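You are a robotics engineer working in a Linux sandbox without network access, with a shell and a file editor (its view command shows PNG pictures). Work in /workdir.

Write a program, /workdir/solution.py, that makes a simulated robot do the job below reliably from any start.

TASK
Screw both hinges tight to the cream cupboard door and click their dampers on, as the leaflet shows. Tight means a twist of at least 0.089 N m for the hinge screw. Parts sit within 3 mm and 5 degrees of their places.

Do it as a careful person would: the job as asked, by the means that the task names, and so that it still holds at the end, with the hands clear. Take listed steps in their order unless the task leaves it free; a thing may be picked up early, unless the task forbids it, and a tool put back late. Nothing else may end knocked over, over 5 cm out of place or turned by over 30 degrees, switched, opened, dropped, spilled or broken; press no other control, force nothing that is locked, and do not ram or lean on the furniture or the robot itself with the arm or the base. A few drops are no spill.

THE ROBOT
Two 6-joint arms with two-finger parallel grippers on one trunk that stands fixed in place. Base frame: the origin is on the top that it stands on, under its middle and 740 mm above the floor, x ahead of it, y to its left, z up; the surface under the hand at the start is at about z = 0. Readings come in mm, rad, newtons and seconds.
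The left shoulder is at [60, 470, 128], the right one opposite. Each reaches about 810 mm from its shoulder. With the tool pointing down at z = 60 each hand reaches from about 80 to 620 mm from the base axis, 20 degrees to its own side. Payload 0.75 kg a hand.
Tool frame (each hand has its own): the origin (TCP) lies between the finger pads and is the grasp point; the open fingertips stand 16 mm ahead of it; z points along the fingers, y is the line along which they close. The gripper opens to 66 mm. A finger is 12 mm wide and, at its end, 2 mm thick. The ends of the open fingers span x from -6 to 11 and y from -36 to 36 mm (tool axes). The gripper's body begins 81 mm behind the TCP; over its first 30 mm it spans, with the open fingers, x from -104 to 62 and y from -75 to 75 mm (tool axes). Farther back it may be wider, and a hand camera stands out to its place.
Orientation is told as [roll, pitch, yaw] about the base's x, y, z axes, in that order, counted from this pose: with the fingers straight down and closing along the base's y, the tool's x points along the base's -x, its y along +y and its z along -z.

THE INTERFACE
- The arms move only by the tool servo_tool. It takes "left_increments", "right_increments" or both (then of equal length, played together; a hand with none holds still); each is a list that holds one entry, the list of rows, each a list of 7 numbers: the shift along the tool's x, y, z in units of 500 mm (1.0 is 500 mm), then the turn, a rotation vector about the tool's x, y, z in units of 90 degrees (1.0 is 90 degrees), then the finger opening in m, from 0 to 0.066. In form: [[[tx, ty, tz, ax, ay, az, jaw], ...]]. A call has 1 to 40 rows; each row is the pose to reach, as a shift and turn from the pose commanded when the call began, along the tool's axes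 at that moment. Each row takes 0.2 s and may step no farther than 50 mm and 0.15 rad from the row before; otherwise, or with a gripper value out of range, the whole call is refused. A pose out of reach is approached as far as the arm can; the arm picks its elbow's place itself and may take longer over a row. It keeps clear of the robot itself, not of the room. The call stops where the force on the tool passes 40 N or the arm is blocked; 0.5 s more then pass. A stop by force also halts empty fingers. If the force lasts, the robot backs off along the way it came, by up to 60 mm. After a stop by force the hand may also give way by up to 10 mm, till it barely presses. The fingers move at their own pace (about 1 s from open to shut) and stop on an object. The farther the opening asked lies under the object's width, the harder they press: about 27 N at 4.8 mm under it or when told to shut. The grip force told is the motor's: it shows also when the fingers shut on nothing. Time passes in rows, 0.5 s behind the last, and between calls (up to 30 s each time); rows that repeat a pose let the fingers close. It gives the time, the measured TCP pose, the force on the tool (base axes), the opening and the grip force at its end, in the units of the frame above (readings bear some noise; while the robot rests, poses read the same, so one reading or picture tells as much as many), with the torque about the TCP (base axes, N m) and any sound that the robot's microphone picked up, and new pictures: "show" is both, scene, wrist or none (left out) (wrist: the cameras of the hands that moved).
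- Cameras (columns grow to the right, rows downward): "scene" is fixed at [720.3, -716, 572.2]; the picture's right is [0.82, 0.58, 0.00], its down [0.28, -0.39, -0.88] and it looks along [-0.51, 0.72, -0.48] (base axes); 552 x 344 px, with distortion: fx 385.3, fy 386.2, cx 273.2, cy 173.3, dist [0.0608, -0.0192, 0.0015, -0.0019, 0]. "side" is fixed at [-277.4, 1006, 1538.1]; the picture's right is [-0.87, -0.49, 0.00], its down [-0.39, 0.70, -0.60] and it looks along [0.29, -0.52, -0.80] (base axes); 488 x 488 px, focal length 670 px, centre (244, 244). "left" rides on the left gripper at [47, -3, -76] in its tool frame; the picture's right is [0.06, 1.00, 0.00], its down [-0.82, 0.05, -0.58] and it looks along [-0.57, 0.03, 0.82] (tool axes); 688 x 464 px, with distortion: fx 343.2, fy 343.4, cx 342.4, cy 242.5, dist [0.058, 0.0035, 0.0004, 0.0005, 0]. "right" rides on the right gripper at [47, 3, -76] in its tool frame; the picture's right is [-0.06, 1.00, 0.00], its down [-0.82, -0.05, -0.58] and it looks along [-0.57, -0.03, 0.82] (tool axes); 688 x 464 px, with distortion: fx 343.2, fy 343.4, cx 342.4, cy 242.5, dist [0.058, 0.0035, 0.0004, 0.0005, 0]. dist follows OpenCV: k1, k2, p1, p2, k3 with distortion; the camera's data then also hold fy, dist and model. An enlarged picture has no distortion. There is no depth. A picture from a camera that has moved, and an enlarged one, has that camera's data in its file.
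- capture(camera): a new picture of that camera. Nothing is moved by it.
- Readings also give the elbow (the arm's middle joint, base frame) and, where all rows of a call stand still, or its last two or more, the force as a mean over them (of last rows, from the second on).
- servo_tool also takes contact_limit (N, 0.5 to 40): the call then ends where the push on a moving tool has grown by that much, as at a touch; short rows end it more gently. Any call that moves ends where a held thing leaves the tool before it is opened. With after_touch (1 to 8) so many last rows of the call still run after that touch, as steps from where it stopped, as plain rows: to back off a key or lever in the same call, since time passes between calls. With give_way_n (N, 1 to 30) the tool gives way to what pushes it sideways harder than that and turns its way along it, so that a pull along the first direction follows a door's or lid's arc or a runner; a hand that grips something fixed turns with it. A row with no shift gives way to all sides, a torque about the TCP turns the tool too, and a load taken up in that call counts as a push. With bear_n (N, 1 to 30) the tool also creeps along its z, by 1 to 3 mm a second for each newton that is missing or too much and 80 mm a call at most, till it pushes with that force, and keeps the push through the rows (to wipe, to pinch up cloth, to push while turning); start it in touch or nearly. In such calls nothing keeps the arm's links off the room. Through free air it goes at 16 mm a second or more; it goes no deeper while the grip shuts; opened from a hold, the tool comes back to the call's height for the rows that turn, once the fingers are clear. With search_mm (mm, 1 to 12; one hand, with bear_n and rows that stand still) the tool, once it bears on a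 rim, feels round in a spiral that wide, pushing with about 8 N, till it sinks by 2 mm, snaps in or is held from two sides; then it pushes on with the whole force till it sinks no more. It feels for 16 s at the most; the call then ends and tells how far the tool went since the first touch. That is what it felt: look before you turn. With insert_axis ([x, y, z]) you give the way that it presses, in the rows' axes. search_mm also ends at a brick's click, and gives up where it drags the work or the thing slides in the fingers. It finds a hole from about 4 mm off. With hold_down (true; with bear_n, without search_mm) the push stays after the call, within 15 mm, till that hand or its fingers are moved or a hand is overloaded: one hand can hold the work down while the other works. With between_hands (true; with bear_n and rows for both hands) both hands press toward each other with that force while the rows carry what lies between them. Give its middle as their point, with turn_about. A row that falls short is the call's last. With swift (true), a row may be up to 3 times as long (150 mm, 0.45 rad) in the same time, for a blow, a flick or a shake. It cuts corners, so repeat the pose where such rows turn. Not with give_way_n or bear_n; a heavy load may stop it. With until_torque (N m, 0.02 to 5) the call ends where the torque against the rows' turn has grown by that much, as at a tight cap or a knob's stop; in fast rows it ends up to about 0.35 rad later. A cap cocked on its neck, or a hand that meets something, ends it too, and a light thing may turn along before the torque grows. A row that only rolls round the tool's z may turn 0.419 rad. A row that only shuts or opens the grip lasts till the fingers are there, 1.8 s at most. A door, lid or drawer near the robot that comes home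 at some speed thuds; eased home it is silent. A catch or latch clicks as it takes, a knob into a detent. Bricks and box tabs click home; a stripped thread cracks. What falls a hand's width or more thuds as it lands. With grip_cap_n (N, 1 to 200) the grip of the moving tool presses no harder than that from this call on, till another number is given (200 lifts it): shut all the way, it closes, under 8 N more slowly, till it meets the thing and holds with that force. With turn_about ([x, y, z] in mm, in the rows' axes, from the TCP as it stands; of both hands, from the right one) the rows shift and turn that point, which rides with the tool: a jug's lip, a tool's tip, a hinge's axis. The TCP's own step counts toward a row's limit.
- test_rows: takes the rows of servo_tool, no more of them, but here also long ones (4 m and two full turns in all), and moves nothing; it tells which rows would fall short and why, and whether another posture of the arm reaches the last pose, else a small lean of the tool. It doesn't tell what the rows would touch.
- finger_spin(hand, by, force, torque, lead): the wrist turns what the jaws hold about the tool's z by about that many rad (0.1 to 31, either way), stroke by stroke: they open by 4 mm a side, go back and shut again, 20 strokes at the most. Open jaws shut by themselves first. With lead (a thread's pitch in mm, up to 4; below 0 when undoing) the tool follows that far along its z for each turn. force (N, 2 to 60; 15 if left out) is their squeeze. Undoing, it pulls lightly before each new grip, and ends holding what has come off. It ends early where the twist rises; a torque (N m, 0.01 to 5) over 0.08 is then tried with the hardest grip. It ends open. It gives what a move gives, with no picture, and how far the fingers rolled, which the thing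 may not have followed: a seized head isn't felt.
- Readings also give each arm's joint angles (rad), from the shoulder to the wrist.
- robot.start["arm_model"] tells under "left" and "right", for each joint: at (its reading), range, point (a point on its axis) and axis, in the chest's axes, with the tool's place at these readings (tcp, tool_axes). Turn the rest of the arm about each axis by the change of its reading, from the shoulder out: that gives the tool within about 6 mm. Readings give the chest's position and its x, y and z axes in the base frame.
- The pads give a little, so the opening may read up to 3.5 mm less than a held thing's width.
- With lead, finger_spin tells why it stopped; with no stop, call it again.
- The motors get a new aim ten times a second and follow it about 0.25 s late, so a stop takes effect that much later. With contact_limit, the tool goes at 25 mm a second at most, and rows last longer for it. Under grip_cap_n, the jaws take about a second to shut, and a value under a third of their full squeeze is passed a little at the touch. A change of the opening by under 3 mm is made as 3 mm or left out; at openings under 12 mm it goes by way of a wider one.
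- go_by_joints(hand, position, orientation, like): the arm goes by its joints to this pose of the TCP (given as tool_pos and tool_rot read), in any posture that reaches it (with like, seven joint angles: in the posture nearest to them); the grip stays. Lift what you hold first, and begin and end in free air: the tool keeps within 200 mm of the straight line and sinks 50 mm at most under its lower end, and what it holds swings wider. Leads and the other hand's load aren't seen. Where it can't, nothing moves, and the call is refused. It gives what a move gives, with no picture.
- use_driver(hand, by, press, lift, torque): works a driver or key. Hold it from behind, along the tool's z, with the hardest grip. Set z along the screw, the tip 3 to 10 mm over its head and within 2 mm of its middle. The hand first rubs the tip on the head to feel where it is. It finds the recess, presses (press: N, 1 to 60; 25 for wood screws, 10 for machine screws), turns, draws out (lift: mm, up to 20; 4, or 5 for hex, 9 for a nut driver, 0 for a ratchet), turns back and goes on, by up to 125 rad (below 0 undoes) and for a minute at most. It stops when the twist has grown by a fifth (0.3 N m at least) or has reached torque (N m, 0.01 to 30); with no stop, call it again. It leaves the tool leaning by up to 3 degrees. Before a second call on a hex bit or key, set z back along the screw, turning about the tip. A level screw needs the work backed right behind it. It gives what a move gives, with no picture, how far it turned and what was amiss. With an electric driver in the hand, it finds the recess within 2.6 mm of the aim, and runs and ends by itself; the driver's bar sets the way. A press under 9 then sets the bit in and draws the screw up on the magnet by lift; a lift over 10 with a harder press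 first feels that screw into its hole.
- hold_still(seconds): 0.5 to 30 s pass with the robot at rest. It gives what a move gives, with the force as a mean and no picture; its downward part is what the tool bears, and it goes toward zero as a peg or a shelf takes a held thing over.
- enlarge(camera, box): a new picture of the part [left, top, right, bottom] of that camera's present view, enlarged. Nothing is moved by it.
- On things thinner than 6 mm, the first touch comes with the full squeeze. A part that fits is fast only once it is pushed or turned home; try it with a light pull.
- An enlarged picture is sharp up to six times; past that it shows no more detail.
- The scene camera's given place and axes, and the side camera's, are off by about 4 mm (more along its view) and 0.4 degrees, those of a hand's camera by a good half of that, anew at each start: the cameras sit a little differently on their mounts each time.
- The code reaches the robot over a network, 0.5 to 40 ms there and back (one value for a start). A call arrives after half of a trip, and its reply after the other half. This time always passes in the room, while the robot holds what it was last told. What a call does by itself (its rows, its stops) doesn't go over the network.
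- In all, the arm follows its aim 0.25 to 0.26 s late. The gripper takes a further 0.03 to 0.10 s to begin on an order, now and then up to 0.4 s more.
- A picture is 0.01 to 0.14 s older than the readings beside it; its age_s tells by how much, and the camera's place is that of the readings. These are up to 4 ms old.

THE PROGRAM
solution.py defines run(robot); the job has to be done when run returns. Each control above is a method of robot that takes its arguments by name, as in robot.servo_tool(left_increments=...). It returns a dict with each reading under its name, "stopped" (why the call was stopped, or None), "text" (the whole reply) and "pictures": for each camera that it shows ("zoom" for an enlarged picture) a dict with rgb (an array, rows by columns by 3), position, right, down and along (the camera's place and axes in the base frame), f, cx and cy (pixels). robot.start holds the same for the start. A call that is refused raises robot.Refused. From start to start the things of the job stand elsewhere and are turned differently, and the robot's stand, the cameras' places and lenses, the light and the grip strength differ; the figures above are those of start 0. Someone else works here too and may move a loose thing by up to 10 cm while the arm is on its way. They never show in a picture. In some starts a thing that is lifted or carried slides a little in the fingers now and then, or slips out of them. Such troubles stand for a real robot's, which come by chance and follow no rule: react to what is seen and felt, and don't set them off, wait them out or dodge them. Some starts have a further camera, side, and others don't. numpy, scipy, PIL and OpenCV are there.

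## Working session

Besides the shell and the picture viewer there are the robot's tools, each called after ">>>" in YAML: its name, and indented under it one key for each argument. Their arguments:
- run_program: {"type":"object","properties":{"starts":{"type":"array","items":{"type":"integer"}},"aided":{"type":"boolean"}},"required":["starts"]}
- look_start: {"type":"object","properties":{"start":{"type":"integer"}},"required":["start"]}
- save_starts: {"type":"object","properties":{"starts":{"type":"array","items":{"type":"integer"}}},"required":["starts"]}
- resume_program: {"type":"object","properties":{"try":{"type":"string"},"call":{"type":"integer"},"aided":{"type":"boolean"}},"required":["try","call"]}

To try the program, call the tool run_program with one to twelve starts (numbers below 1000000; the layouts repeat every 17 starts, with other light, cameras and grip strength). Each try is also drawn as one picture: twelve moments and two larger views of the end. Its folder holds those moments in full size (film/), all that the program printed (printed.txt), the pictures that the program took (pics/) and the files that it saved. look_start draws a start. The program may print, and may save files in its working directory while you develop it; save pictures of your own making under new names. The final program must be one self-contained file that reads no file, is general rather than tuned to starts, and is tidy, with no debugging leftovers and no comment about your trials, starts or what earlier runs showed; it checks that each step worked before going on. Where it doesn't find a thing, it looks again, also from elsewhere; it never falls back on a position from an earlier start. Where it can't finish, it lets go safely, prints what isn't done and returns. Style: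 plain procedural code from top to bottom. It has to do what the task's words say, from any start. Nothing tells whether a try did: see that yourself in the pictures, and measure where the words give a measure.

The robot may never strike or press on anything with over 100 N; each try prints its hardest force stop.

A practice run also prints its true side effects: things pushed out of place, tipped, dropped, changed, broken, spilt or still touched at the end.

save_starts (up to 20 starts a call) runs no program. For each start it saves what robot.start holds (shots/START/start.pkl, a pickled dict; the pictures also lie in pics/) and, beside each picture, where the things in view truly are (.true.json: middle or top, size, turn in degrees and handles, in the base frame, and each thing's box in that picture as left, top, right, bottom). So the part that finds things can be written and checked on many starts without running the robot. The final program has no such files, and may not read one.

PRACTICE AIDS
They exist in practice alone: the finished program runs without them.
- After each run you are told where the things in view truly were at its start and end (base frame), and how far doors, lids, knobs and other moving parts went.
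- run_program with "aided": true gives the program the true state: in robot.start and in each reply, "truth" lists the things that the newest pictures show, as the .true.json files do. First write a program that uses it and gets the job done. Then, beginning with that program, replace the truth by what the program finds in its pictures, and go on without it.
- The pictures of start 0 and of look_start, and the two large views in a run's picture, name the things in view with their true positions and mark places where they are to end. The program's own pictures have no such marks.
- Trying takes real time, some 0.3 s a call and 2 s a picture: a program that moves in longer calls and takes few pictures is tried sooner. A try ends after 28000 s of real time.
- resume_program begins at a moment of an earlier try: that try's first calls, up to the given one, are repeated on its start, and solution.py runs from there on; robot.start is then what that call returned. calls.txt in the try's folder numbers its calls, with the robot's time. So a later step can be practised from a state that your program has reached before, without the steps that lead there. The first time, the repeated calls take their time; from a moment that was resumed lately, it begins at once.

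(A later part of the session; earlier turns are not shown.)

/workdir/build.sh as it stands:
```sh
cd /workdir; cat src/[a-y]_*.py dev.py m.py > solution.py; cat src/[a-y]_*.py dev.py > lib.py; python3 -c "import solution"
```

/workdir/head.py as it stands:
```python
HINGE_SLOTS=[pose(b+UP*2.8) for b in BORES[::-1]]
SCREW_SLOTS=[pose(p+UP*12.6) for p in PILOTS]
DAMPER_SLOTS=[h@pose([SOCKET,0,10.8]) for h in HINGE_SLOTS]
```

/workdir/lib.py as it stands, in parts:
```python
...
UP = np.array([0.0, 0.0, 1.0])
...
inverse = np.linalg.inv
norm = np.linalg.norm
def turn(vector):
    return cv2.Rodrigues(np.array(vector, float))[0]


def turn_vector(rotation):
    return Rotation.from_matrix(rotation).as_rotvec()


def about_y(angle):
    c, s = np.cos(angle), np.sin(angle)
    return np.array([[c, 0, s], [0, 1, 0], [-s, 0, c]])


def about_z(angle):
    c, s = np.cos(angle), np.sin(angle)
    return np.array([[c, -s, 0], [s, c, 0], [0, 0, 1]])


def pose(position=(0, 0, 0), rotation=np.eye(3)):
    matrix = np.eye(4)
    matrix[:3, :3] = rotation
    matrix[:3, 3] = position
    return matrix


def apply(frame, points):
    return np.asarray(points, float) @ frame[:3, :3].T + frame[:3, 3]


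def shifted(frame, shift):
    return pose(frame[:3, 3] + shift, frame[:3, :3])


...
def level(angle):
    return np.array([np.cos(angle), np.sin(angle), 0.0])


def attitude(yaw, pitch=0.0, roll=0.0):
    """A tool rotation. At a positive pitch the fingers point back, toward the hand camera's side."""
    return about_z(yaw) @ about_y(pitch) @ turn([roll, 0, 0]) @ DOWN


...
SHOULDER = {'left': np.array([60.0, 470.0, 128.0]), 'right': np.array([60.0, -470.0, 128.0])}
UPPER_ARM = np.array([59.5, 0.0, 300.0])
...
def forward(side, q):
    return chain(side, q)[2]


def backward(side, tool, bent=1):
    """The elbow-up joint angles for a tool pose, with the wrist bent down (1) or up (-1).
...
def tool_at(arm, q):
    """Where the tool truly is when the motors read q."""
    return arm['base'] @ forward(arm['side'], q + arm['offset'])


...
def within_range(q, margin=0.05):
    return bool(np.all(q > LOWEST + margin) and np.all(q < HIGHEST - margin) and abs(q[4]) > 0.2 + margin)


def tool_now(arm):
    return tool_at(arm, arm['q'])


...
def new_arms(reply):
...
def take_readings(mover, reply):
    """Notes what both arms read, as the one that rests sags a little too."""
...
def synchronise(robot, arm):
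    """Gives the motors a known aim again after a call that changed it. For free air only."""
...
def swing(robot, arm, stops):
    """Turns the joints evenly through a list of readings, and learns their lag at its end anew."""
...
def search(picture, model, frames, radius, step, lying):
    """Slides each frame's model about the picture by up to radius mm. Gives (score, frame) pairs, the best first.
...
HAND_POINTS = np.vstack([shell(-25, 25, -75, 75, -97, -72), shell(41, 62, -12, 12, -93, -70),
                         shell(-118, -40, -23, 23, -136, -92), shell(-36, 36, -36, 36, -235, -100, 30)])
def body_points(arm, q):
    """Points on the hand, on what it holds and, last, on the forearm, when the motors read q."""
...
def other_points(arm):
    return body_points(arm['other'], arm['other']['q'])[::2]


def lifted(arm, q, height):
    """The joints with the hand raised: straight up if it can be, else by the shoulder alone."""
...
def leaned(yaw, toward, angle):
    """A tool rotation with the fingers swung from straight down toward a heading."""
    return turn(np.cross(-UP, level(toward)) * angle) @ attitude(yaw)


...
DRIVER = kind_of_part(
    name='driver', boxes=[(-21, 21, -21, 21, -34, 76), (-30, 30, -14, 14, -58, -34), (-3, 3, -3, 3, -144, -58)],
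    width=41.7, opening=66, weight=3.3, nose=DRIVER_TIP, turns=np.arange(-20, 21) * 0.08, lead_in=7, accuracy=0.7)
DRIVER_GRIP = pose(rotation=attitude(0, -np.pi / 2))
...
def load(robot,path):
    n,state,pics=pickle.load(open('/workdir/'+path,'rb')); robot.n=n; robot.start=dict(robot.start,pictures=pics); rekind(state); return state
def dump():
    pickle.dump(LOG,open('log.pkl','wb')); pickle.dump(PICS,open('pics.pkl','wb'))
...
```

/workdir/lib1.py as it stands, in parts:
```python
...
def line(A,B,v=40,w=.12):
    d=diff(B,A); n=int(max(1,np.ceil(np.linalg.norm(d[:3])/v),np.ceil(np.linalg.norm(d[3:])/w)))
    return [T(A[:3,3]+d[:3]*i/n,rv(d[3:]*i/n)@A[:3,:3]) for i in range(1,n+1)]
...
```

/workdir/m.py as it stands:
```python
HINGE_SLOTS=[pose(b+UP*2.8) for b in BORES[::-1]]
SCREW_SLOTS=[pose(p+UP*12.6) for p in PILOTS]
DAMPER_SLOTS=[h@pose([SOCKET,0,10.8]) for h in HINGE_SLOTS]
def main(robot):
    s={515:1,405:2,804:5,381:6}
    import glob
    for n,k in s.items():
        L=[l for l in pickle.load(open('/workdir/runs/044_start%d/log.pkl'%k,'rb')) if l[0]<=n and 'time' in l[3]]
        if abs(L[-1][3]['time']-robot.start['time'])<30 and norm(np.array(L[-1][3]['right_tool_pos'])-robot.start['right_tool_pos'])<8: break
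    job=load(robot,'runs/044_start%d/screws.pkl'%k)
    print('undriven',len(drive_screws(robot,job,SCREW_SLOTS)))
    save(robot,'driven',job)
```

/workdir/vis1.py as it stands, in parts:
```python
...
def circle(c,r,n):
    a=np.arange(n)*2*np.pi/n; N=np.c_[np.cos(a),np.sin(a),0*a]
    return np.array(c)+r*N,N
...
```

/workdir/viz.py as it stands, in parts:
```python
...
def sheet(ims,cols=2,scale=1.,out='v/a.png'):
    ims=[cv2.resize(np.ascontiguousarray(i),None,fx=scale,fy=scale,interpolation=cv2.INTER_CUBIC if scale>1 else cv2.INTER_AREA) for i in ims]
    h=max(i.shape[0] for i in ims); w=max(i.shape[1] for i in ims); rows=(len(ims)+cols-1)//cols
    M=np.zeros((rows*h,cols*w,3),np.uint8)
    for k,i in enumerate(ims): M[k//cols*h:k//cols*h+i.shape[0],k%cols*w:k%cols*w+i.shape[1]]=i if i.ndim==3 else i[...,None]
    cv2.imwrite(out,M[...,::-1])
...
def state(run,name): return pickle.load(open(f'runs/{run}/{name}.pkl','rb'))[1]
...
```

>>> resume_program:
  try: "044_start1"
  call: 515
  aided: true

```text
start 1: the program ran to its end; ended at 1477 s after 151 calls; force stops 1, the hardest at 48 N; side effects: none; picture: runs/048_start1/film.png
truly, at the start (base frame, mm): cup hinge middle [264.0, 358.0, 15.0], turned -117.0 degrees; cup hinge middle [152.0, -45.0, 11.0], turned -5.0 degrees; hinge damper middle [560.0, 271.0, 9.0], turned 54.0 degrees; hinge screw middle [192.0, -305.0, 3.0], turned -22.0 degrees; hinge screw middle [318.0, -244.0, 3.0], turned 6.0 degrees; hinge damper middle [388.0, 436.0, 9.0], turned -35.0 degrees; hinge screw middle [207.0, -244.0, 3.0], turned -126.0 degrees; hinge screw middle [137.0, -145.0, 3.0], turned -65.0 degrees; electric cross screwdriver middle [386.0, -332.0, 159.0], turned -96.0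 degrees; way bar (green end pushed in: it drives in; red: o middle [382.0, -332.0, 108.0], slid to 5.0 (shut -5.0, open 5.0); electric cross screwdriver shaft middle [387.0, -333.0, 55.0], turned to 0.0 degrees (shut 0.0, open 360.0); cupboard door middle [430.0, -20.0, 9.0], turned -90.0 degrees; cross screwdriver middle [379.0, -416.0, 101.0], turned -96.0 degrees; tool block middle [383.0, -375.0, 35.0], turned -96.0 degrees; leaflet middle [701.0, -7.0, 133.0], turned -90.0 degrees
truly, at the end (base frame, mm): cup hinge middle [294.0, -120.0, 22.0], turned -91.0 degrees; cup hinge middle [294.0, 80.0, 22.0], turned -91.0 degrees; hinge damper middle [560.0, 271.0, 9.0], turned 54.0 degrees; hinge damper middle [388.0, 436.0, 9.0], turned -35.0 degrees; electric cross screwdriver middle [390.0, -334.0, 159.0], turned -92.0 degrees; way bar (green end pushed in: it drives in; red: o middle [384.0, -334.0, 109.0], slid to 5.0 (shut -5.0, open 5.0); cupboard door middle [429.0, -21.0, 9.0], turned -90.0 degrees; cross screwdriver middle [379.0, -416.0, 101.0], turned -96.0 degrees; electric cross screwdriver shaft middle [388.0, -333.0, 55.0], turned to -9168.4 degrees (shut 0.0, open 360.0); leaflet middle [701.0, -7.0, 133.0], turned -90.0 degrees; tool block middle [383.0, -375.0, 35.0], turned -96.0 degrees
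truly, parts that move: way bar (green end pushed in: it drives in; red: o slides from -5 (shut) to 5 (open) mm: 5 at the start, 5 to 5 on the way, 5 at the end; electric cross screwdriver shaft turns from 0 (shut) to 360 (open) degrees: 0 at the start, -9168.4 to 0 on the way, -9168.4 at the end
undriven 0
saved driven call 666 t 1477.3
```

```bash
cd /workdir; for r in runs/04[78]*; do echo == $r; grep -E 'locate_bit|drive_screw [TF]|_driver [TF]|STOP|FAILED|None' $r/trace.txt | cut -c1-170; done
```

```text
== runs/047_start2
407-410 locate_driver True
405-421 take_driver True
422-428 locate_bit True [143.53  -3.09  -1.72] tip [ 1.9   0.24 24.33]
421-445 drive_screw True
447-456 locate_bit True [144.89  -1.14   7.3 ] tip [ 6.68  3.99 22.61]
457-463 locate_bit True [144.27  -0.87   7.24] tip [ 0.58  1.08 29.51]
445-482 drive_screw True
484-489 locate_bit True [143.38  -0.39  14.3 ] tip [ 5.07  4.66 23.98]
482-507 drive_screw True
510-519 locate_bit True [144.64  -0.09  20.26] tip [ 3.74  1.43 22.3 ]
507-538 drive_screw True
541-550 locate_bit True [143.91   2.34  26.75] tip [ 7.31  3.55 21.39]
538-563 return_driver True
== runs/048_start1
518-520 locate_driver True
515-530 take_driver True
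531-533 play STOP l stopped in row 30 (left hand): the force on the tool passed its limit at 48 N (the readings are from after the stop) (hand on the other arm); the comm
531-533 travel FAILED l [-1.54  0.18  2.24  1.47  0.97  1.71] stopped in row 30 (left hand): the force on the tool passed its limit at 48 N (the readings are from after t
535-536 sight_bit None [187.85 158.32 103.53]
531-542 locate_bit True [143.87  -1.35  -2.42] tip [  9.96 -20.26 -10.04]
544-550 locate_bit True [144.54  -1.95  -2.14] tip [-3.1  -2.22 17.03]
530-566 drive_screw True
568-574 locate_bit True [145.1   -0.93   4.67] tip [ 1.49  2.93 21.66]
566-593 drive_screw True
595-602 locate_bit True [145.01  -0.36   9.54] tip [ 1.7   2.39 24.03]
593-622 drive_screw True
624-629 locate_bit True [144.95  -0.37  14.54] tip [ 2.43  1.61 22.73]
622-647 drive_screw True
649-654 locate_bit True [144.43  -1.03  19.84] tip [ 5.16 -1.85 19.88]
647-666 return_driver True
```

```bash
cd /workdir && cat > t.py <<'E'
from viz import *
L=pickle.load(open('runs/048_start1/log.pkl','rb'))
j=state('044_start1','screws'); l,r=j['arms'].values()
for n,name,k,rep in L:
    if 529<=n<=535 and 'time' in rep:
        take_readings(l,rep)
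        print(n,name,list(k),[len(v[0]) for v in k.values() if isinstance(v,list) and isinstance(v[0],list)],'L',l['q'],tool_now(l)[:3,3],'R',r['q'],tool_now(r)[:3,3],rep['stopped'])
        if n==532:
            q0=l['q'].copy(); r['load']=DRIVER; r['held']=inverse(DRIVER_GRIP); r['jaw']=0; oth=other_points(l); T0=forward('left',q0)
        if n==533:
            for i,row in enumerate(k['left_increments'][0]):
                T=T0@pose(np.array(row[:3])*500,turn(np.array(row[3:6])*np.pi/2)); q=backward('left',T)
                P=body_points(l,q); d=cdist(P,oth); a,b=np.unravel_index(d.argmin(),d.shape)
                print(i,q,tool_at(l,q)[:3,3],'min d %.0f'%d.min(),'own',apply(inverse(tool_at(l,q)),P[a]),'other',apply(inverse(tool_now(r)),oth[b]))
E
python3 t.py
```

```text
529 servo_tool ['right_increments'] [3] L [ 0.   -0.49  1.68  0.    1.65 -0.01] [-122.08  486.64  339.35] R [ 0.89  0.04  2.69  0.91 -1.36 -0.32] [ -43.94 -311.63  150.41] None
530 servo_tool ['right_increments'] [18] L [ 0.   -0.49  1.69  0.    1.65 -0.01] [-122.18  486.74  339.35] R [ 0.9  -0.36  2.58  1.08 -1.08 -0.8 ] [ -44.24 -309.56  249.36] None
531 servo_tool ['right_increments'] [15] L [ 0.   -0.49  1.69  0.    1.65 -0.01] [-122.27  486.83  339.35] R [ 1.15  0.47  1.7  -0.02 -0.62 -0.02] [-95.36 125.97 199.72] None
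532 servo_tool ['left_increments'] [27] L [-0.93 -0.28  1.63  0.65  1.49  1.6 ] [-87.54 313.89 338.65] R [ 1.16  0.47  1.69 -0.02 -0.62 -0.02] [-95.54 126.77 199.43] None
533 servo_tool ['left_increments'] [32] L [-1.54  0.04  2.05  1.43  1.09  1.9 ] [-169.13  117.68  200.49] R [ 1.14  0.51  1.71 -0.05 -0.6  -0.09] [-90.96 122.87 162.98] stopped in row 30 (left hand): the force on the tool passed its limit at 48 N (the readings are from after the stop) (hand on the other arm); the commanded pose is now the measured one
0 [-0.97 -0.27  1.63  0.67  1.49  1.66] [-89.3  304.56 339.84] min d 147 own [-5.24 39.12  0.4 ] other [-100.28   17.28   15.05]
1 [-1.   -0.26  1.63  0.7   1.48  1.72] [-91.37 295.36 341.07] min d 137 own [-5.24 39.12  0.4 ] other [-100.28   17.28   15.05]
2 [-1.04 -0.26  1.62  0.72  1.47  1.78] [-93.8  286.04 342.39] min d 128 own [-4.36 37.68  5.6 ] other [-100.28   17.28   15.05]
3 [-1.07 -0.25  1.62  0.74  1.47  1.84] [-96.51 276.95 343.73] min d 119 own [-3.48 36.24 10.8 ] other [-100.28   17.28   15.05]
4 [-1.1  -0.24  1.62  0.76  1.46  1.9 ] [-99.58 267.77 345.15] min d 111 own [-2.6 34.8 16. ] other [-100.28   17.28   15.05]
5 [-1.13 -0.23  1.62  0.79  1.46  1.95] [-102.86  258.93  346.57] min d 104 own [-2.6 34.8 16. ] other [-100.28   17.28   15.05]
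6 [-1.16 -0.23  1.61  0.81  1.45  2.01] [-106.5   250.03  348.05] min d 97 own [-2.6 34.8 16. ] other [-100.28   17.28   15.05]
7 [-1.19 -0.22  1.61  0.83  1.44  2.06] [-110.29  241.56  349.52] min d 92 own [-2.6 34.8 16. ] other [-100.28   17.28   15.05]
8 [-1.22 -0.21  1.61  0.85  1.44  2.11] [-114.4   233.06  351.03] min d 87 own [-2.6 34.8 16. ] other [-100.28   17.28   15.05]
9 [-1.25 -0.21  1.61  0.87  1.43  2.16] [-118.57  225.08  352.51] min d 84 own [-2.6 34.8 16. ] other [-100.28   17.28   15.05]
10 [-1.28 -0.2   1.6   0.88  1.43  2.21] [-123.04  217.1   354.02] min d 82 own [-2.6 34.8 16. ] other [-100.28   17.28   15.05]
11 [-1.3  -0.19  1.6   0.9   1.42  2.25] [-127.46  209.72  355.47] min d 81 own [-2.6 34.8 16. ] other [-100.28   17.28   15.05]
12 [-1.33 -0.19  1.6   0.92  1.42  2.3 ] [-132.15  202.36  356.95] min d 81 own [-2.6 34.8 16. ] other [-100.28   17.28   15.05]
13 [-1.38 -0.18  1.6   0.95  1.41  2.38] [-141.41  189.01  359.75] min d 84 own [-2.6 34.8 16. ] other [-99.21  17.45   1.09]
14 [-1.42 -0.17  1.59  0.98  1.4   2.45] [-150.49  177.19  362.34] min d 87 own [-2.6 34.8 16. ] other [-98.14  17.62 -12.87]
15 [-1.45 -0.16  1.59  1.01  1.4   2.52] [-159.02  167.01  364.68] min d 90 own [-2.6 34.8 16. ] other [-97.07  17.8  -26.83]
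16 [-1.49 -0.15  1.59  1.03  1.39  2.57] [-166.67  158.54  366.7 ] min d 90 own [ 6.9 34.8 16. ] other [-148.     15.36 -116.68]
17 [-1.51 -0.14  1.59  1.04  1.38  2.62] [-173.1   151.86  368.35] min d 86 own [ 6.9 34.8 16. ] other [-148.     15.36 -116.68]
18 [-1.53 -0.14  1.58  1.06  1.38  2.65] [-177.99  147.    369.58] min d 83 own [ 6.9 34.8 16. ] other [-148.     15.36 -116.68]
19 [-1.54 -0.14  1.58  1.06  1.38  2.67] [-181.08  144.04  370.35] min d 82 own [ 6.9 34.8 16. ] other [-148.     15.36 -116.68]
20 [-1.54 -0.14  1.6   1.07  1.38  2.67] [-182.38  144.19  364.05] min d 81 own [ 6.9 34.8 16. ] other [-148.     15.36 -116.68]
21 [-1.53 -0.11  1.67  1.11  1.34  2.57] [-175.7   137.2   338.41] min d 70 own [ 6.9 34.8 16. ] other [-148.     15.36 -116.68]
22 [-1.53 -0.07  1.74  1.15  1.3   2.47] [-173.24  129.12  308.86] min d 56 own [-2.6 33.  16. ] other [-97.07  17.8  -26.83]
23 [-1.53 -0.03  1.81  1.19  1.25  2.35] [-171.65  123.02  276.39] min d 25 own [-5.24 39.12  0.4 ] other [-63.3   75.51 -74.69]
24 [-1.54  0.01  1.89  1.24  1.2   2.24] [-171.16  119.67  242.29] min d 7 own [-6.12 40.56 -4.8 ] other [-50.9   76.7  -73.72]
25 [-1.54  0.05  1.97  1.29  1.15  2.12] [-171.82  119.48  208.01] min d 3 own [ 12.  33. -10.] other [-38.49  77.88 -72.75]
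26 [-1.54  0.08  2.04  1.33  1.11  2.01] [-173.54  122.35  175.16] min d 13 own [ 13.6  33.  -17. ] other [-12.72  80.4  -83.29]
27 [-1.54  0.12  2.1   1.37  1.06  1.92] [-176.    127.69  145.33] min d 25 own [ 62. -12. -70.] other [-63.3   75.51 -74.69]
28 [-1.54  0.14  2.16  1.4   1.03  1.83] [-178.79  134.39  120.03] min d 29 own [ 62. -12. -70.] other [-38.49  77.88 -72.75]
29 [-1.54  0.17  2.2   1.43  1.    1.77] [-181.39  141.01  100.58] min d 34 own [ 62. -12. -70.] other [-26.09  79.07 -71.79]
30 [-1.54  0.18  2.23  1.44  0.98  1.72] [-183.28  145.97   88.12] min d 41 own [ 62. -12. -70.] other [-26.09  79.07 -71.79]
31 [-1.54  0.19  2.24  1.45  0.98  1.71] [-183.99  147.87   83.72] min d 45 own [ 62. -12. -70.] other [-12.72  80.4  -83.29]
535 servo_tool ['left_increments'] [36] L [-0.39  0.46  1.5  -0.52  1.14  2.61] [ 43.16 225.37  86.57] R [ 1.14  0.51  1.71 -0.05 -0.6  -0.08] [-90.11 122.55 163.16] None
```

```bash
cd /workdir && cat head.py > m.py && cat >> m.py <<'E'
def main(robot):
    arms=new_arms(robot.start); arm=arms['right']; side='right'
    swing(robot,arm,[lifted(arm,arm['q'],100)]); synchronise(robot,arm)
    q0=backward(side,pose(SHOULDER[side]*[1,1,0]+level(0.5)*300+UP*150,attitude(0.5)))
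    swing(robot,arm,[q0]); q0=arm['aim']
    rng=np.random.default_rng(0); out=[]
    while len(out)<420:
        a=rng.uniform(-0.2,1.4)
        T=pose(SHOULDER[side]*[1,1,0]+level(a)*rng.uniform(90,200)+UP*rng.uniform(10,140),leaned(*rng.uniform(-np.pi,np.pi,2),rng.uniform(0,0.8)))
        q=backward(side,T)
        if not within_range(q,0.05): continue
        jaw=rng.choice([20,66])
        far=backward(side,shifted(T,level(q[0])*130))
        if not within_range(far,0.05) or abs(far-q).max()>1.2: continue
        path=[q0+(far-q0)*t for t in np.arange(1,13)/12]+[backward(side,shifted(T,level(q[0])*d)) for d in np.linspace(125,0,26)]
        if not all(within_range(p,0.02) for p in path): continue
        rows=[inverse(forward(side,q0))@forward(side,p) for p in path]
        rows=[np.r_[r[:3,3]/500,turn_vector(r[:3,:3])/(np.pi/2),jaw/1000].tolist() for r in rows]
        try: r=robot.test_rows(right_increments=[rows])
        except robot.Refused as e: r=dict(text='REFUSED '+str(e))
        out.append((np.array(path),jaw,r['text']))
        if len(out)<4: print(r['text'])
    pickle.dump(out,open('tests.pkl','wb'))
E
sh build.sh
```

```text
(no output)
```

>>> run_program:
  starts: [0]
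  aided: true

```text
start 0: the program ran to its end; ended at 16 s after 423 calls; force stops 0; side effects: none; picture: runs/049_start0/film.png
truly, at the start (base frame, mm): cup hinge middle [133.0, 316.0, 11.0], turned -147.0 degrees; cup hinge middle [365.0, 456.0, 11.0], turned 85.0 degrees; hinge damper middle [604.0, 325.0, 9.0], turned 45.0 degrees; hinge screw middle [131.0, -233.0, 4.0], turned 65.0 degrees; hinge screw middle [177.0, -354.0, 3.0], turned -100.0 degrees; hinge damper middle [415.0, 317.0, 9.0], turned 52.0 degrees; hinge screw middle [259.0, 43.0, 3.0], turned 24.0 degrees; electric cross screwdriver middle [390.0, -229.0, 159.0], turned -57.0 degrees; way bar (green end pushed in: it drives in; red: o middle [387.0, -231.0, 108.0], slid to 5.0 (shut -5.0, open 5.0); cupboard door middle [430.0, 80.0, 9.0], turned -90.0 degrees; tool block middle [414.0, -264.0, 35.0], turned -58.0 degrees; cross screwdriver middle [437.0, -299.0, 101.0], turned -58.0 degrees; leaflet middle [687.0, 9.0, 133.0], turned -90.0 degrees
truly, at the end (base frame, mm): cup hinge middle [133.0, 316.0, 11.0], turned -147.0 degrees; cup hinge middle [365.0, 456.0, 11.0], turned 85.0 degrees; hinge damper middle [604.0, 325.0, 9.0], turned 45.0 degrees; hinge screw middle [131.0, -233.0, 4.0], turned 65.0 degrees; hinge screw middle [177.0, -354.0, 3.0], turned -100.0 degrees; hinge damper middle [415.0, 317.0, 9.0], turned 52.0 degrees; hinge screw middle [259.0, 43.0, 3.0], turned 24.0 degrees; electric cross screwdriver middle [391.0, -233.0, 159.0], turned 4.0 degrees; cross screwdriver middle [437.0, -299.0, 101.0], turned -58.0 degrees; way bar (green end pushed in: it drives in; red: o middle [391.0, -236.0, 108.0], slid to 5.0 (shut -5.0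, open 5.0); electric cross screwdriver shaft middle [391.0, -229.0, 55.0], turned to -37.1 degrees (shut 0.0, open 360.0); tool block middle [414.0, -264.0, 35.0], turned -58.0 degrees; cupboard door middle [430.0, 80.0, 9.0], turned -90.0 degrees
truly, parts that move: way bar (green end pushed in: it drives in; red: o slides from -5 (shut) to 5 (open) mm: 5 at the start, 5 to 5 on the way, 5 at the end; electric cross screwdriver shaft turns from 0 (shut) to 360 (open) degrees: -37.1 at the start, -37.1 to -37.1 on the way, -37.1 at the end
right hand would fall short: row 11, 12, 13, 14, 15, 16, 17, 18, 19, 20, 21, 22, 23, 24, 25, 26, 27, 28, 29, 30, 31, 32, 33, 34, 35, 36, 37, 38 (row 11: joint 6 at its end (1 is at the shoulder); short by 5.0 mm and 1.222 rad; no clear posture reaches the last pose from here)
every row is in reach
right hand would fall short: row 37, 38 (row 37: the arm would meet the robot's body; short by 6.0 mm and 0.0 rad; no clear posture reaches the last pose from here; it does with the tool turned by [0.017, 0.262, 0.017] rad about the base axes)
```

```bash
cd /workdir && cat > t.py <<'E'
from viz import *
import re,collections
out=pickle.load(open('runs/049_start0/tests.pkl','rb'))
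c=collections.Counter(); good=[];bad=[]
for path,jaw,t in out:
    m=re.search(r'\(row (\d+): ([^;]*); short by ([\d.]+) mm and ([\d.]+)',t)
    c[m.group(2) if m else t[:30]]+=1
    if not m: good.append((path[-1],jaw))
    elif 'body' in m.group(2) or 'meet' in m.group(2):
        k=int(m.group(1))-1
        if k>12: bad.append((path[k],jaw,float(m.group(3)))); good.append((path[k-1],jaw))
print(c,len(good),len(bad))
arm=dict(side='right',base=np.eye(4),offset=np.zeros(6),load=None)
def pts(q,jaw):
    P=body_points(dict(arm,jaw=jaw),q)[:-32]; return (P-SHOULDER['right'])@about_z(q[0])
im=np.zeros((800,1500,3),np.uint8)
def feats(q,jaw):
    P=pts(q,jaw); el=about_y(q[1])@UPPER_ARM
    r=norm(P[:,:2],axis=1); i=np.where(P[:,2]<60,r,999).argmin()
    return P,i,r[i]
for lab,S in (('good',good),('bad',bad)):
    R=np.array([feats(s[0],s[1])[2] for s in S]); print(lab,np.percentile(R,[0,5,25,50,75,95,100]))
for s in bad[:70]:
    P,i,r=feats(s[0],s[1]); T=forward('right',s[0]); loc=apply(inverse(T),P[i]@about_z(s[0][0]).T+SHOULDER['right'])
    d=cdist(P,np.linspace([0,0,0],about_y(s[0][1])@np.array([0,0,300]),30)).min()
    print(s[0],s[1],s[2],'r %.0f'%r,P[i].round(),'tool',loc.round(),'d upper %.0f'%d)
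pickle.dump((good,bad),open('gb.pkl','wb'))
E
python3 t.py
```

```text
Counter({'every row is in reach': 225, "the arm would meet the robot's body": 167, 'joint 6 at its end (1 is at the shoulder)': 28}) 390 165
good [  4.65  40.61  75.38  94.53 113.52 145.78 172.51]
bad [  3.18  30.98  72.68  87.97 100.69 112.05 127.77]
[-0.29 -0.52  2.78  0.2   0.69 -2.72] 20 6.0 r 64 [36. 53. 20.] tool [-118.   23. -136.] d upper 67
[-0.77 -0.71  2.64  0.33  1.2  -1.82] 20 8.0 r 60 [60. 10. 53.] tool [ 12.  75. -97.] d upper 67
[ 0.18 -0.09  2.56  0.58  1.26 -0.08] 20 6.0 r 114 [114.   5. -40.] tool [ 25. -75. -72.] d upper 121
[-0.07 -0.33  2.69  0.24  0.85 -2.33] 66 7.0 r 87 [ 87.   2. -36.] tool [-25.  75. -72.] d upper 89
[-0.4  -0.53  2.77  0.27  0.76  1.99] 20 6.0 r 86 [75. 42. -5.] tool [-25. -75. -97.] d upper 86
[-0.05 -0.84  2.96  1.    0.66 -0.29] 66 7.0 r 32 [ 30. -13.  60.] tool [  36.  -36. -208.] d upper 59
[ 0.07 -0.86  2.74  0.78  1.21  2.22] 20 4.0 r 8 [ 2.  8. 54.] tool [-118.  -23. -136.] d upper 32
[ 1.09 -0.9   2.61  0.12  1.46 -1.94] 66 5.0 r 37 [35. 12. 54.] tool [-18.  58. -59.] d upper 51
[ 0.38 -0.35  2.7   0.93  0.99  1.45] 66 4.0 r 97 [ 96.  -5. -42.] tool [-118.  -23. -107.] d upper 101
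[ 0.8  -0.35  2.61 -0.07  0.97 -1.6 ] 66 3.0 r 98 [ 97.  12. -10.] tool [-25.  75. -72.] d upper 99
[ 0.21 -0.79  2.72  0.05  0.99 -1.76] 20 8.0 r 59 [58.  4. 31.] tool [-12.  75. -97.] d upper 64
[ 0.68 -0.07  2.42  0.25  1.41 -2.01] 66 7.0 r 109 [103.  33. -65.] tool [ 7. 35. 16.] d upper 118
[ 1.28 -0.66  2.75 -0.09  0.84 -2.3 ] 20 4.0 r 72 [51. 51. 40.] tool [-102.   23. -136.] d upper 76
[ 1.33 -0.43  2.62 -0.1   1.08 -1.72] 20 5.0 r 80 [80. -2.  6.] tool [-25.  75. -72.] d upper 81
[ 0.51 -0.45  2.5  -0.17  1.37 -0.79] 66 8.0 r 85 [84. 12. 52.] tool [ 25.  75. -72.] d upper 96
[ 0.75 -0.47  2.72 -0.05  0.84  0.62] 66 4.0 r 102 [100.  20.  -4.] tool [ 62. -12. -93.] d upper 102
[ 0.85 -0.15  2.67  0.49  0.95 -1.21] 66 3.0 r 106 [105.  11. -57.] tool [ 62.  12. -70.] d upper 112
[-0.91 -0.3   2.87  1.08  0.91 -2.24] 20 7.0 r 82 [ 53.  63. -32.] tool [ 25.  75. -97.] d upper 88
[ 0.33 -0.63  2.81 -0.36  0.65 -0.75] 20 3.0 r 80 [ 80.  -6. -17.] tool [ 25.  75. -97.] d upper 82
[ 0.21 -0.9   2.78  0.4   1.34  2.01] 66 7.0 r 24 [ 16. -18.  23.] tool [-87. -23. -92.] d upper 33
[ 0.83 -0.12  2.42  0.16  1.39 -1.61] 66 3.0 r 110 [107.  26. -59.] tool [ 7. 35. 16.] d upper 117
[ 1.83 -0.02  2.56 -0.46  1.31  1.65] 66 7.0 r 92 [ 85. -35.   5.] tool [ 25. -75. -72.] d upper 92
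[ 1.15 -0.55  2.58  0.07  1.34 -0.11] 20 5.0 r 72 [72.  3. 41.] tool [ 62.  -0. -70.] d upper 83
[ 1.84 -0.53  2.79 -0.5   0.84  0.15] 66 5.0 r 88 [ 79. -39.  -7.] tool [ 62.  12. -93.] d upper 88
[ 0.8   0.1   2.57 -0.29  1.23  0.51] 66 5.0 r 89 [  85.  -26. -139.] tool [ 7. 35. 16.] d upper 100
[-0.39 -0.36  2.77  0.87  0.76 -2.6 ] 20 3.0 r 104 [ 94.  44. -27.] tool [-13.  75. -97.] d upper 106
[-0.01 -0.53  2.6  -0.04  1.23  0.47] 20 4.0 r 84 [84. 11. 27.] tool [ 62. -12. -70.] d upper 89
[ 1.16  0.03  2.34 -0.08  1.52  1.84] 20 4.0 r 125 [124. -16. -66.] tool [ -3. -12.  16.] d upper 134
[ 0.98 -0.2   2.62 -0.42  1.3  -1.87] 20 6.0 r 83 [67. 49. -0.] tool [-118.   23.  -92.] d upper 83
[-0.14 -0.12  2.57  0.44  1.11 -1.75] 20 3.0 r 101 [ 97.  27. -16.] tool [ 25.  75. -72.] d upper 102
[-0.01 -0.39  2.76  0.57  0.98 -1.24] 66 6.0 r 87 [ 84.  22. -42.] tool [ 62.  12. -70.] d upper 90
[ 0.57 -1.01  2.69 -0.22  1.38 -1.41] 20 6.0 r 14 [13. -5. 54.] tool [-12.  75. -84.] d upper 42
[-0.28 -0.76  2.8   0.61  0.95  0.3 ] 20 7.0 r 66 [66. 11. -1.] tool [ 25. -75. -97.] d upper 66
[ 0.61 -0.63  2.75 -0.    1.03  0.14] 66 6.0 r 63 [63. -4. -9.] tool [ 62. -12. -70.] d upper 63
[ 2.64 -0.19  2.67 -0.6   1.21  1.57] 66 4.0 r 89 [ 70. -55.  16.] tool [ 25. -75. -84.] d upper 90
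[ 1.07 -0.07  2.56 -0.38  1.28  0.35] 20 5.0 r 102 [100. -22.  -9.] tool [ 62.  12. -70.] d upper 103
[-0.04 -0.62  2.63  0.02  1.14  2.05] 20 6.0 r 68 [66. 15. 24.] tool [-25. -75. -72.] d upper 72
[ 0.62 -0.29  2.59 -0.19  1.01  1.64] 20 6.0 r 100 [100.   2. -11.] tool [ 25. -75. -72.] d upper 100
[ 0.41 -0.73  2.65  0.04  1.17 -0.64] 66 5.0 r 78 [ 75. -22.  50.] tool [ 62.  12. -93.] d upper 83
[-0.23 -0.26  2.66  0.64  0.98  1.58] 66 5.0 r 103 [ 97. -33. -49.] tool [-118.  -23.  -92.] d upper 110
[ 1.46 -0.41  2.76 -0.8   1.02  2.01] 66 5.0 r 82 [ 68. -47.  -1.] tool [ 25. -75. -97.] d upper 82
[ 1.16 -0.64  2.56  0.1   1.5   1.29] 20 7.0 r 76 [72. 25. 38.] tool [ 20. -34. -45.] d upper 78
[ 1.79 -0.26  2.67 -0.71  1.23 -0.7 ] 20 4.0 r 84 [ 76. -37. -19.] tool [-12.  75. -72.] d upper 85
[ 0.57 -0.1   2.6  -0.39  1.01 -0.2 ] 66 6.0 r 114 [114.  14. -51.] tool [ 25.  75. -72.] d upper 125
[ 0.58 -0.66  2.69  0.4   1.18 -0.2 ] 20 4.0 r 72 [67. 25. 39.] tool [ 62. -12. -93.] d upper 76
[ 0.21 -0.74  2.65 -0.12  1.14  1.7 ] 66 6.0 r 59 [59. -6. 51.] tool [  0. -75. -97.] d upper 67
[-0.03  0.12  2.38 -0.07  1.38  0.93] 66 6.0 r 112 [108. -32. -87.] tool [  7. -35.  16.] d upper 135
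[ 1.36 -0.49  2.83 -0.    0.5   0.37] 66 4.0 r 90 [ 87. -21.  52.] tool [  36.  -36. -181.] d upper 101
[ 0.08 -0.8   2.75  0.41  1.23  1.88] 20 5.0 r 51 [ 45. -23.  16.] tool [-87. -23. -92.] d upper 53
[-0.11  0.02  2.52  0.28  1.17 -2.24] 66 6.0 r 105 [104.  15. -17.] tool [-25.  75. -72.] d upper 106
[ 0.01 -0.49  2.68 -0.21  0.96 -0.68] 66 8.0 r 86 [ 85.  13. -14.] tool [ 25.  75. -72.] d upper 86
[ 0.28 -0.21  2.6   0.43  1.04 -2.42] 20 5.0 r 99 [ 96.  24. -19.] tool [-25.  75. -72.] d upper 101
[ 0.96 -0.72  2.75 -0.54  1.02  2.14] 66 4.0 r 67 [ 61. -27.  21.] tool [  0. -75. -97.] d upper 69
[ 0.42 -0.5   2.6  -0.03  1.23 -0.25] 20 7.0 r 82 [81. -9. 26.] tool [ 62.  12. -70.] d upper 86
[ 0.24 -0.06  2.36 -0.15  1.56  2.28] 66 8.0 r 102 [101. -13. -42.] tool [ -3. -35.  16.] d upper 110
[ 1.07 -0.76  2.69 -0.3   1.07 -1.18] 66 4.0 r 62 [ 58. -21.  41.] tool [ 13.  75. -97.] d upper 69
[-0.12 -0.44  2.58  0.31  1.22  1.35] 20 7.0 r 82 [81.  4. 19.] tool [-25. -75. -72.] d upper 84
[ 1.05 -0.41  2.72  0.13  0.77 -1.25] 66 6.0 r 86 [ 84.  16. -10.] tool [ 25.  75. -97.] d upper 86
[ 0.62 -0.37  2.67 -0.47  0.96 -1.41] 66 5.0 r 90 [ 87. -24.   5.] tool [-25.  75. -97.] d upper 90
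[ 0.77 -0.32  2.64 -0.04  0.86 -1.09] 20 6.0 r 100 [100.   6. -25.] tool [ 25.  75. -72.] d upper 101
[ 1.74  0.01  2.59 -0.51  1.14  0.02] 20 5.0 r 108 [108.   5. -61.] tool [ 25.  75. -72.] d upper 121
[ 1.38 -0.07  2.58 -0.54  1.16  1.77] 66 6.0 r 101 [ 92. -41. -14.] tool [ 25. -75. -72.] d upper 102
[-0.19 -0.52  2.77  0.7   0.92 -2.24] 66 4.0 r 83 [ 80.  19. -13.] tool [ 25.  75. -97.] d upper 83
[-1.12 -0.39  2.56  0.54  1.57 -0.33] 66 5.0 r 81 [71. 40. 56.] tool [ 62. -12. -70.] d upper 96
[ 0.86 -0.29  2.69 -0.13  0.74 -0.82] 66 5.0 r 100 [ 99.  15. -47.] tool [ 25.  75. -72.] d upper 103
[ 0.13 -0.5   2.7   0.3   0.85  0.73] 20 4.0 r 89 [89. -1.  2.] tool [ 25. -75. -97.] d upper 89
[ 0.22 -0.12  2.49  0.22  1.37 -0.29] 66 5.0 r 111 [110.  13.  15.] tool [ 62.   0. -70.] d upper 112
[ 1.11 -0.23  2.76 -0.78  0.79  1.21] 20 5.0 r 108 [103. -32. -44.] tool [ 62. -12. -93.] d upper 116
[ 0.59 -0.56  2.69  0.04  1.06 -2.83] 66 5.0 r 30 [21. 21. 26.] tool [-118.   23.  -92.] d upper 38
[ 0.49 -0.27  2.66  0.05  0.8   2.08] 66 7.0 r 101 [ 99.  23. -38.] tool [-25. -75. -72.] d upper 103
```

```bash
cd /workdir && cat > t.py <<'E'
from viz import *
good,bad=pickle.load(open('gb.pkl','rb'))
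S=SHOULDER['right']
def T(q): return forward('right',q)
G=[T(s[0]) for s in good]; Bd=[T(s[0]) for s in bad]
for z in (16,0,-30,-60,-80,-100,-150,-200):
    f=lambda t:norm((apply(t,[0,0,z])-S)[:2])
    g=np.array([f(t) for t in G]); b=np.array([f(t) for t in Bd])
    print(z,'good',np.percentile(g,[0,2,10,50]),'bad',np.percentile(b,[0,10,50,90,100]))
ims=[]
for z in (0,-50,-100,-200):
    im=np.zeros((450,360,3),np.uint8)
    for X,c in ((G,(0,160,0)),(Bd,(255,60,60))):
        for t in X:
            p=apply(t,[0,0,z])-S*[1,1,0]; cv2.circle(im,(int(norm(p[:2])*1.2),int(440-p[2]*1.2)),2,c,-1)
    for k in range(0,400,50): cv2.line(im,(int(k*1.2),0),(int(k*1.2),450),(60,60,60)); cv2.line(im,(0,int(440-k*1.2)),(360,int(440-k*1.2)),(60,60,60))
    ims.append(im)
sheet(ims,4)
E
python3 t.py
```

```text
16 good [ 86.77  98.09 121.26 160.9 ] bad [ 93.91 126.02 157.26 191.37 228.2 ]
0 good [ 91.79  99.26 124.88 159.94] bad [ 96.46 127.83 155.63 187.73 221.02]
-30 good [ 90.38 102.05 125.79 163.21] bad [ 96.41 133.07 159.4  178.02 208.83]
-60 good [ 91.48 105.   122.69 165.13] bad [ 92.36 134.13 161.12 177.43 197.6 ]
-80 good [ 93.57 101.46 122.24 165.88] bad [ 89.44 131.29 161.54 181.92 197.71]
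-100 good [ 91.51  98.69 121.87 167.4 ] bad [ 86.67 129.61 162.29 185.1  211.18]
-150 good [ 65.69  89.32 113.4  171.56] bad [ 66.44 116.9  161.22 203.19 244.93]
-200 good [ 40.21  72.81 109.72 177.91] bad [ 48.42 110.23 167.65 224.57 278.77]
```

View /workdir/v/a.png

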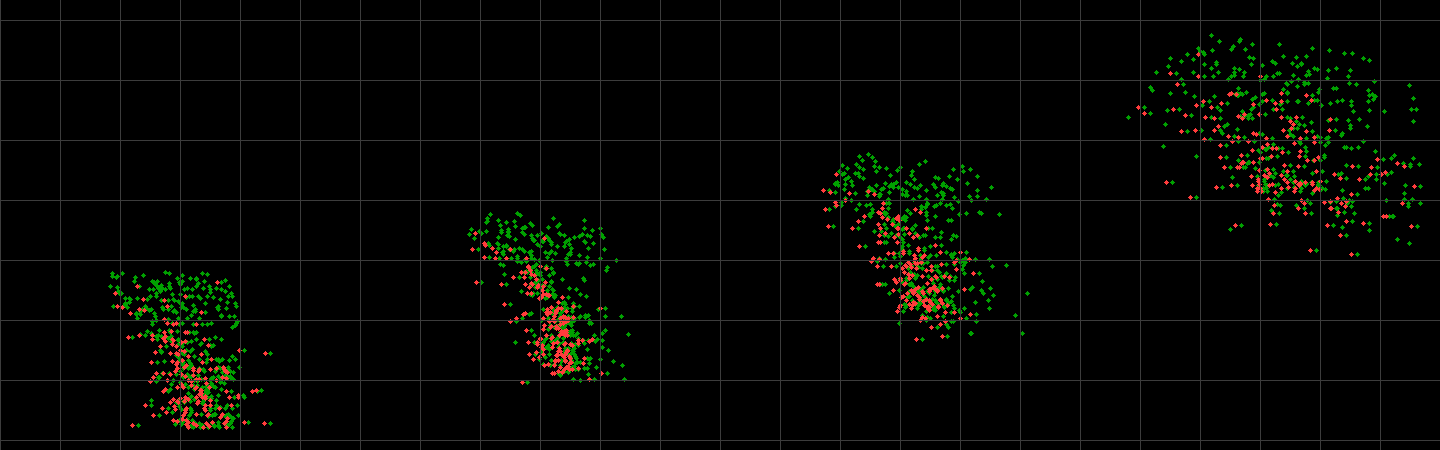

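```bash
cd /workdir && cat > t.py <<'E'
from viz import *
good,bad=pickle.load(open('gb.pkl','rb'))
S=SHOULDER['right']
G=np.array([forward('right',s[0]) for s in good]); Bd=np.array([forward('right',s[0]) for s in bad])
def dist(X,c,b): return norm(X[:,:3,:3]@c+X[:,:3,3]-S*[1,1,0]-b,axis=1)
for name,mask in (('full',np.ones(7)),('axis',np.array([0,0,1,0,0,1,1])),('axis+base x',np.array([0,0,1,1,0,1,1]))):
    def m(X,p): p=p*mask; return dist(X,p[:3],p[3:6])-p[6]
    f=least_squares(lambda p:np.r_[m(Bd,p)+2,np.minimum(m(G,p),0)],[0,0,-55,0,0,75,175],loss='soft_l1')
    print(name,f.x*mask,'bad',np.percentile(m(Bd,f.x),[0,5,25,50,75,95,100]),'good',np.percentile(m(G,f.x),[0,1,5,25]))
# capsule against capsule
from scipy.spatial.distance import cdist
def m2(X,p):
    t=np.linspace(0,1,12)[:,None]; A=np.array([0,0,p[0]])*(1-t)+np.array([0,0,p[1]])*t; B=np.array([p[5],0,p[2]])*(1-t)+np.array([p[5],0,p[3]])*t+S*[1,1,0]
    return np.array([cdist(apply(x,A),B).min() for x in X])-p[4]
f=least_squares(lambda p:np.r_[m2(Bd,p)+2,np.minimum(m2(G,p),0)],[-30,-80,20,80,170,0],loss='soft_l1')
print('caps',f.x,'bad',np.percentile(m2(Bd,f.x),[0,5,25,50,75,95,100]),'good',np.percentile(m2(G,f.x),[0,1,5,25]))
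r=m2(Bd,f.x)
for i in np.argsort(r)[np.r_[:8,-12:0]]: print('%.0f'%r[i],bad[i][0],bad[i][1],(Bd[i][:3,3]-S*[1,1,0]).round())
E
python3 t.py
```

```text
full [ -5.36  -1.46 -57.45   6.75   5.42  36.45 167.48] bad [-37.69 -21.57  -4.42   1.74   7.18  19.72  32.14] good [-35.02 -22.86 -10.14   4.28]
axis [  0.    -0.   -58.86   0.    -0.    32.72 175.09] bad [-33.55 -19.79  -4.13   2.72   8.27  21.13  39.14] good [-33.12 -22.4   -9.74   4.79]
axis+base x [  0.     0.   -59.02   3.97  -0.    34.04 172.56] bad [-34.5  -20.83  -4.39   2.55   7.42  19.81  38.86] good [-32.87 -23.44 -10.53   4.85]
caps [-59.1  -59.1   19.71  34.09 172.57   3.97] bad [-34.47 -20.83  -4.39   2.54   7.39  19.8   38.83] good [-32.86 -23.44 -10.53   4.83]
-34 [ 0.8   0.1   2.57 -0.29  1.23  0.51] 66 [106.  31.  12.]
-32 [ 0.21 -0.9   2.78  0.4   1.34  2.01] 66 [58. 90. 85.]
-30 [ 0.61 -0.63  2.75 -0.    1.03  0.14] 66 [103.  71.  48.]
-27 [ 0.13 -0.74  2.77  0.3   1.12 -0.33] 66 [106.  68.  65.]
-25 [ 0.87 -0.59  2.82  0.28  0.82 -0.21] 20 [ 61. 135.  32.]
-25 [ 0.23 -0.56  2.72  0.18  1.08 -0.45] 20 [113.  59.  52.]
-24 [ 0.52 -0.13  2.59  0.23  1.19  2.3 ] 66 [77. 94. 28.]
-22 [ 0.49 -0.2   2.62  0.08  1.07 -2.91] 20 [105.  73.  21.]
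16 [ 0.68 -0.07  2.42  0.25  1.41 -2.01] 66 [ 78. 125.  63.]
18 [ 0.51 -0.45  2.5  -0.17  1.37 -0.79] 66 [134.  37.  97.]
20 [ 0.83 -0.12  2.42  0.16  1.39 -1.61] 66 [ 75. 128.  65.]
20 [-0.39 -0.36  2.77  0.87  0.76 -2.6 ] 20 [208.  29.  40.]
21 [ 0.24 -0.06  2.36 -0.15  1.56  2.28] 66 [138.   2.  82.]
21 [ 1.12 -0.43  2.5  -0.23  1.37 -0.86] 66 [101. 104.  96.]
24 [ 1.32 -0.39  2.77 -0.86  0.72 -0.83] 20 [143. 159.  41.]
24 [ 1.16  0.03  2.34 -0.08  1.52  1.84] 20 [ 72. 125.  65.]
24 [ 0.99 -0.19  2.78 -1.07  0.65 -0.45] 20 [195. 104.  14.]
26 [-0.32 -0.04  2.35  0.09  1.51 -1.73] 20 [144. -28.  72.]
30 [ 0.07 -0.86  2.74  0.78  1.21  2.22] 20 [114. 141. 131.]
39 [ 0.38 -0.35  2.7   0.93  0.99  1.45] 66 [112. 190.  72.]
```

```bash
cd /workdir && cat > t.py <<'E'
from viz import *
good,bad=pickle.load(open('gb.pkl','rb'))
S=SHOULDER['right']*[1,1,0]
arm=dict(side='right',base=np.eye(4),offset=np.zeros(6),load=None)
G=np.array([body_points(dict(arm,jaw=s[1]),s[0])[:-32]-S for s in good]); Bd=np.array([body_points(dict(arm,jaw=s[1]),s[0])[:-32]-S for s in bad])
def rep(name,m,p0):
    f=least_squares(lambda p:np.r_[m(Bd,p)+2,np.minimum(m(G,p),0)],p0,loss='soft_l1',diff_step=1e-3)
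    print(name,f.x,'bad',np.percentile(m(Bd,f.x),[0,5,25,50,75,95,100]),'good',np.percentile(m(G,f.x),[0,1,5,25])); return f.x
rep('sphere',lambda X,p:norm(X-p[:3],axis=2).min(1)-p[3],[1,1,40,115])
def cyl(X,p): return np.hypot(np.maximum(norm(X[...,:2]-p[:2],axis=2)-p[2],0),np.maximum(X[...,2]-p[3],0)).min(1)-p[4]
rep('cyl',cyl,[1,1,60,80,40])
def box(X,p): return norm(np.maximum(np.dstack([abs(X[...,0]-p[0])-p[1],abs(X[...,1])-p[2],X[...,2]-p[3]]),0),axis=2).min(1)-p[4]
rep('box',box,[1,50,50,80,40])
# without the motor at the back
loc=np.vstack([HAND_POINTS,np.zeros((G.shape[1]-len(HAND_POINTS),3))]); keep=loc[:,0]>-39
G,Bd=G[:,keep],Bd[:,keep]
x=rep('sphere',lambda X,p:norm(X-p[:3],axis=2).min(1)-p[3],[1,1,40,115])
rep('cyl',cyl,[1,1,60,80,40]);rep('box',box,[1,50,50,80,40])
E
python3 t.py
```

```text
sphere [  3.56   1.61  17.08 118.22] bad [-34.02 -11.36  -3.95   1.3    9.86  21.06  29.06] good [-31.22 -11.57  -6.44   3.91]
cyl [ 0.51 -0.89 29.33 33.69 88.67] bad [-30.81 -11.36  -4.07   1.82   9.1   20.73  26.67] good [-28.91 -11.79  -6.96   3.64]
box [ 0.57 28.92 22.7  42.5  82.51] bad [-34.94 -10.73  -4.33   1.4    7.45  20.45  24.16] good [-33.41 -13.78  -6.58   3.21]
sphere [ 11.42   6.92  27.24 108.12] bad [-23.58 -12.72  -4.34   1.65   9.57  25.27  64.02] good [-19.28 -13.15  -7.47   3.71]
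cyl [ 4.28  0.   68.52 62.13 42.01] bad [-25.39 -12.36  -4.15   2.27   7.82  22.63  63.64] good [-20.56 -12.54  -6.27   3.87]
box [ 3.12 31.62 27.07 48.38 76.01] bad [-30.19 -10.96  -3.82   1.18   7.75  22.35  61.01] good [-25.62 -15.06  -6.69   2.69]
```

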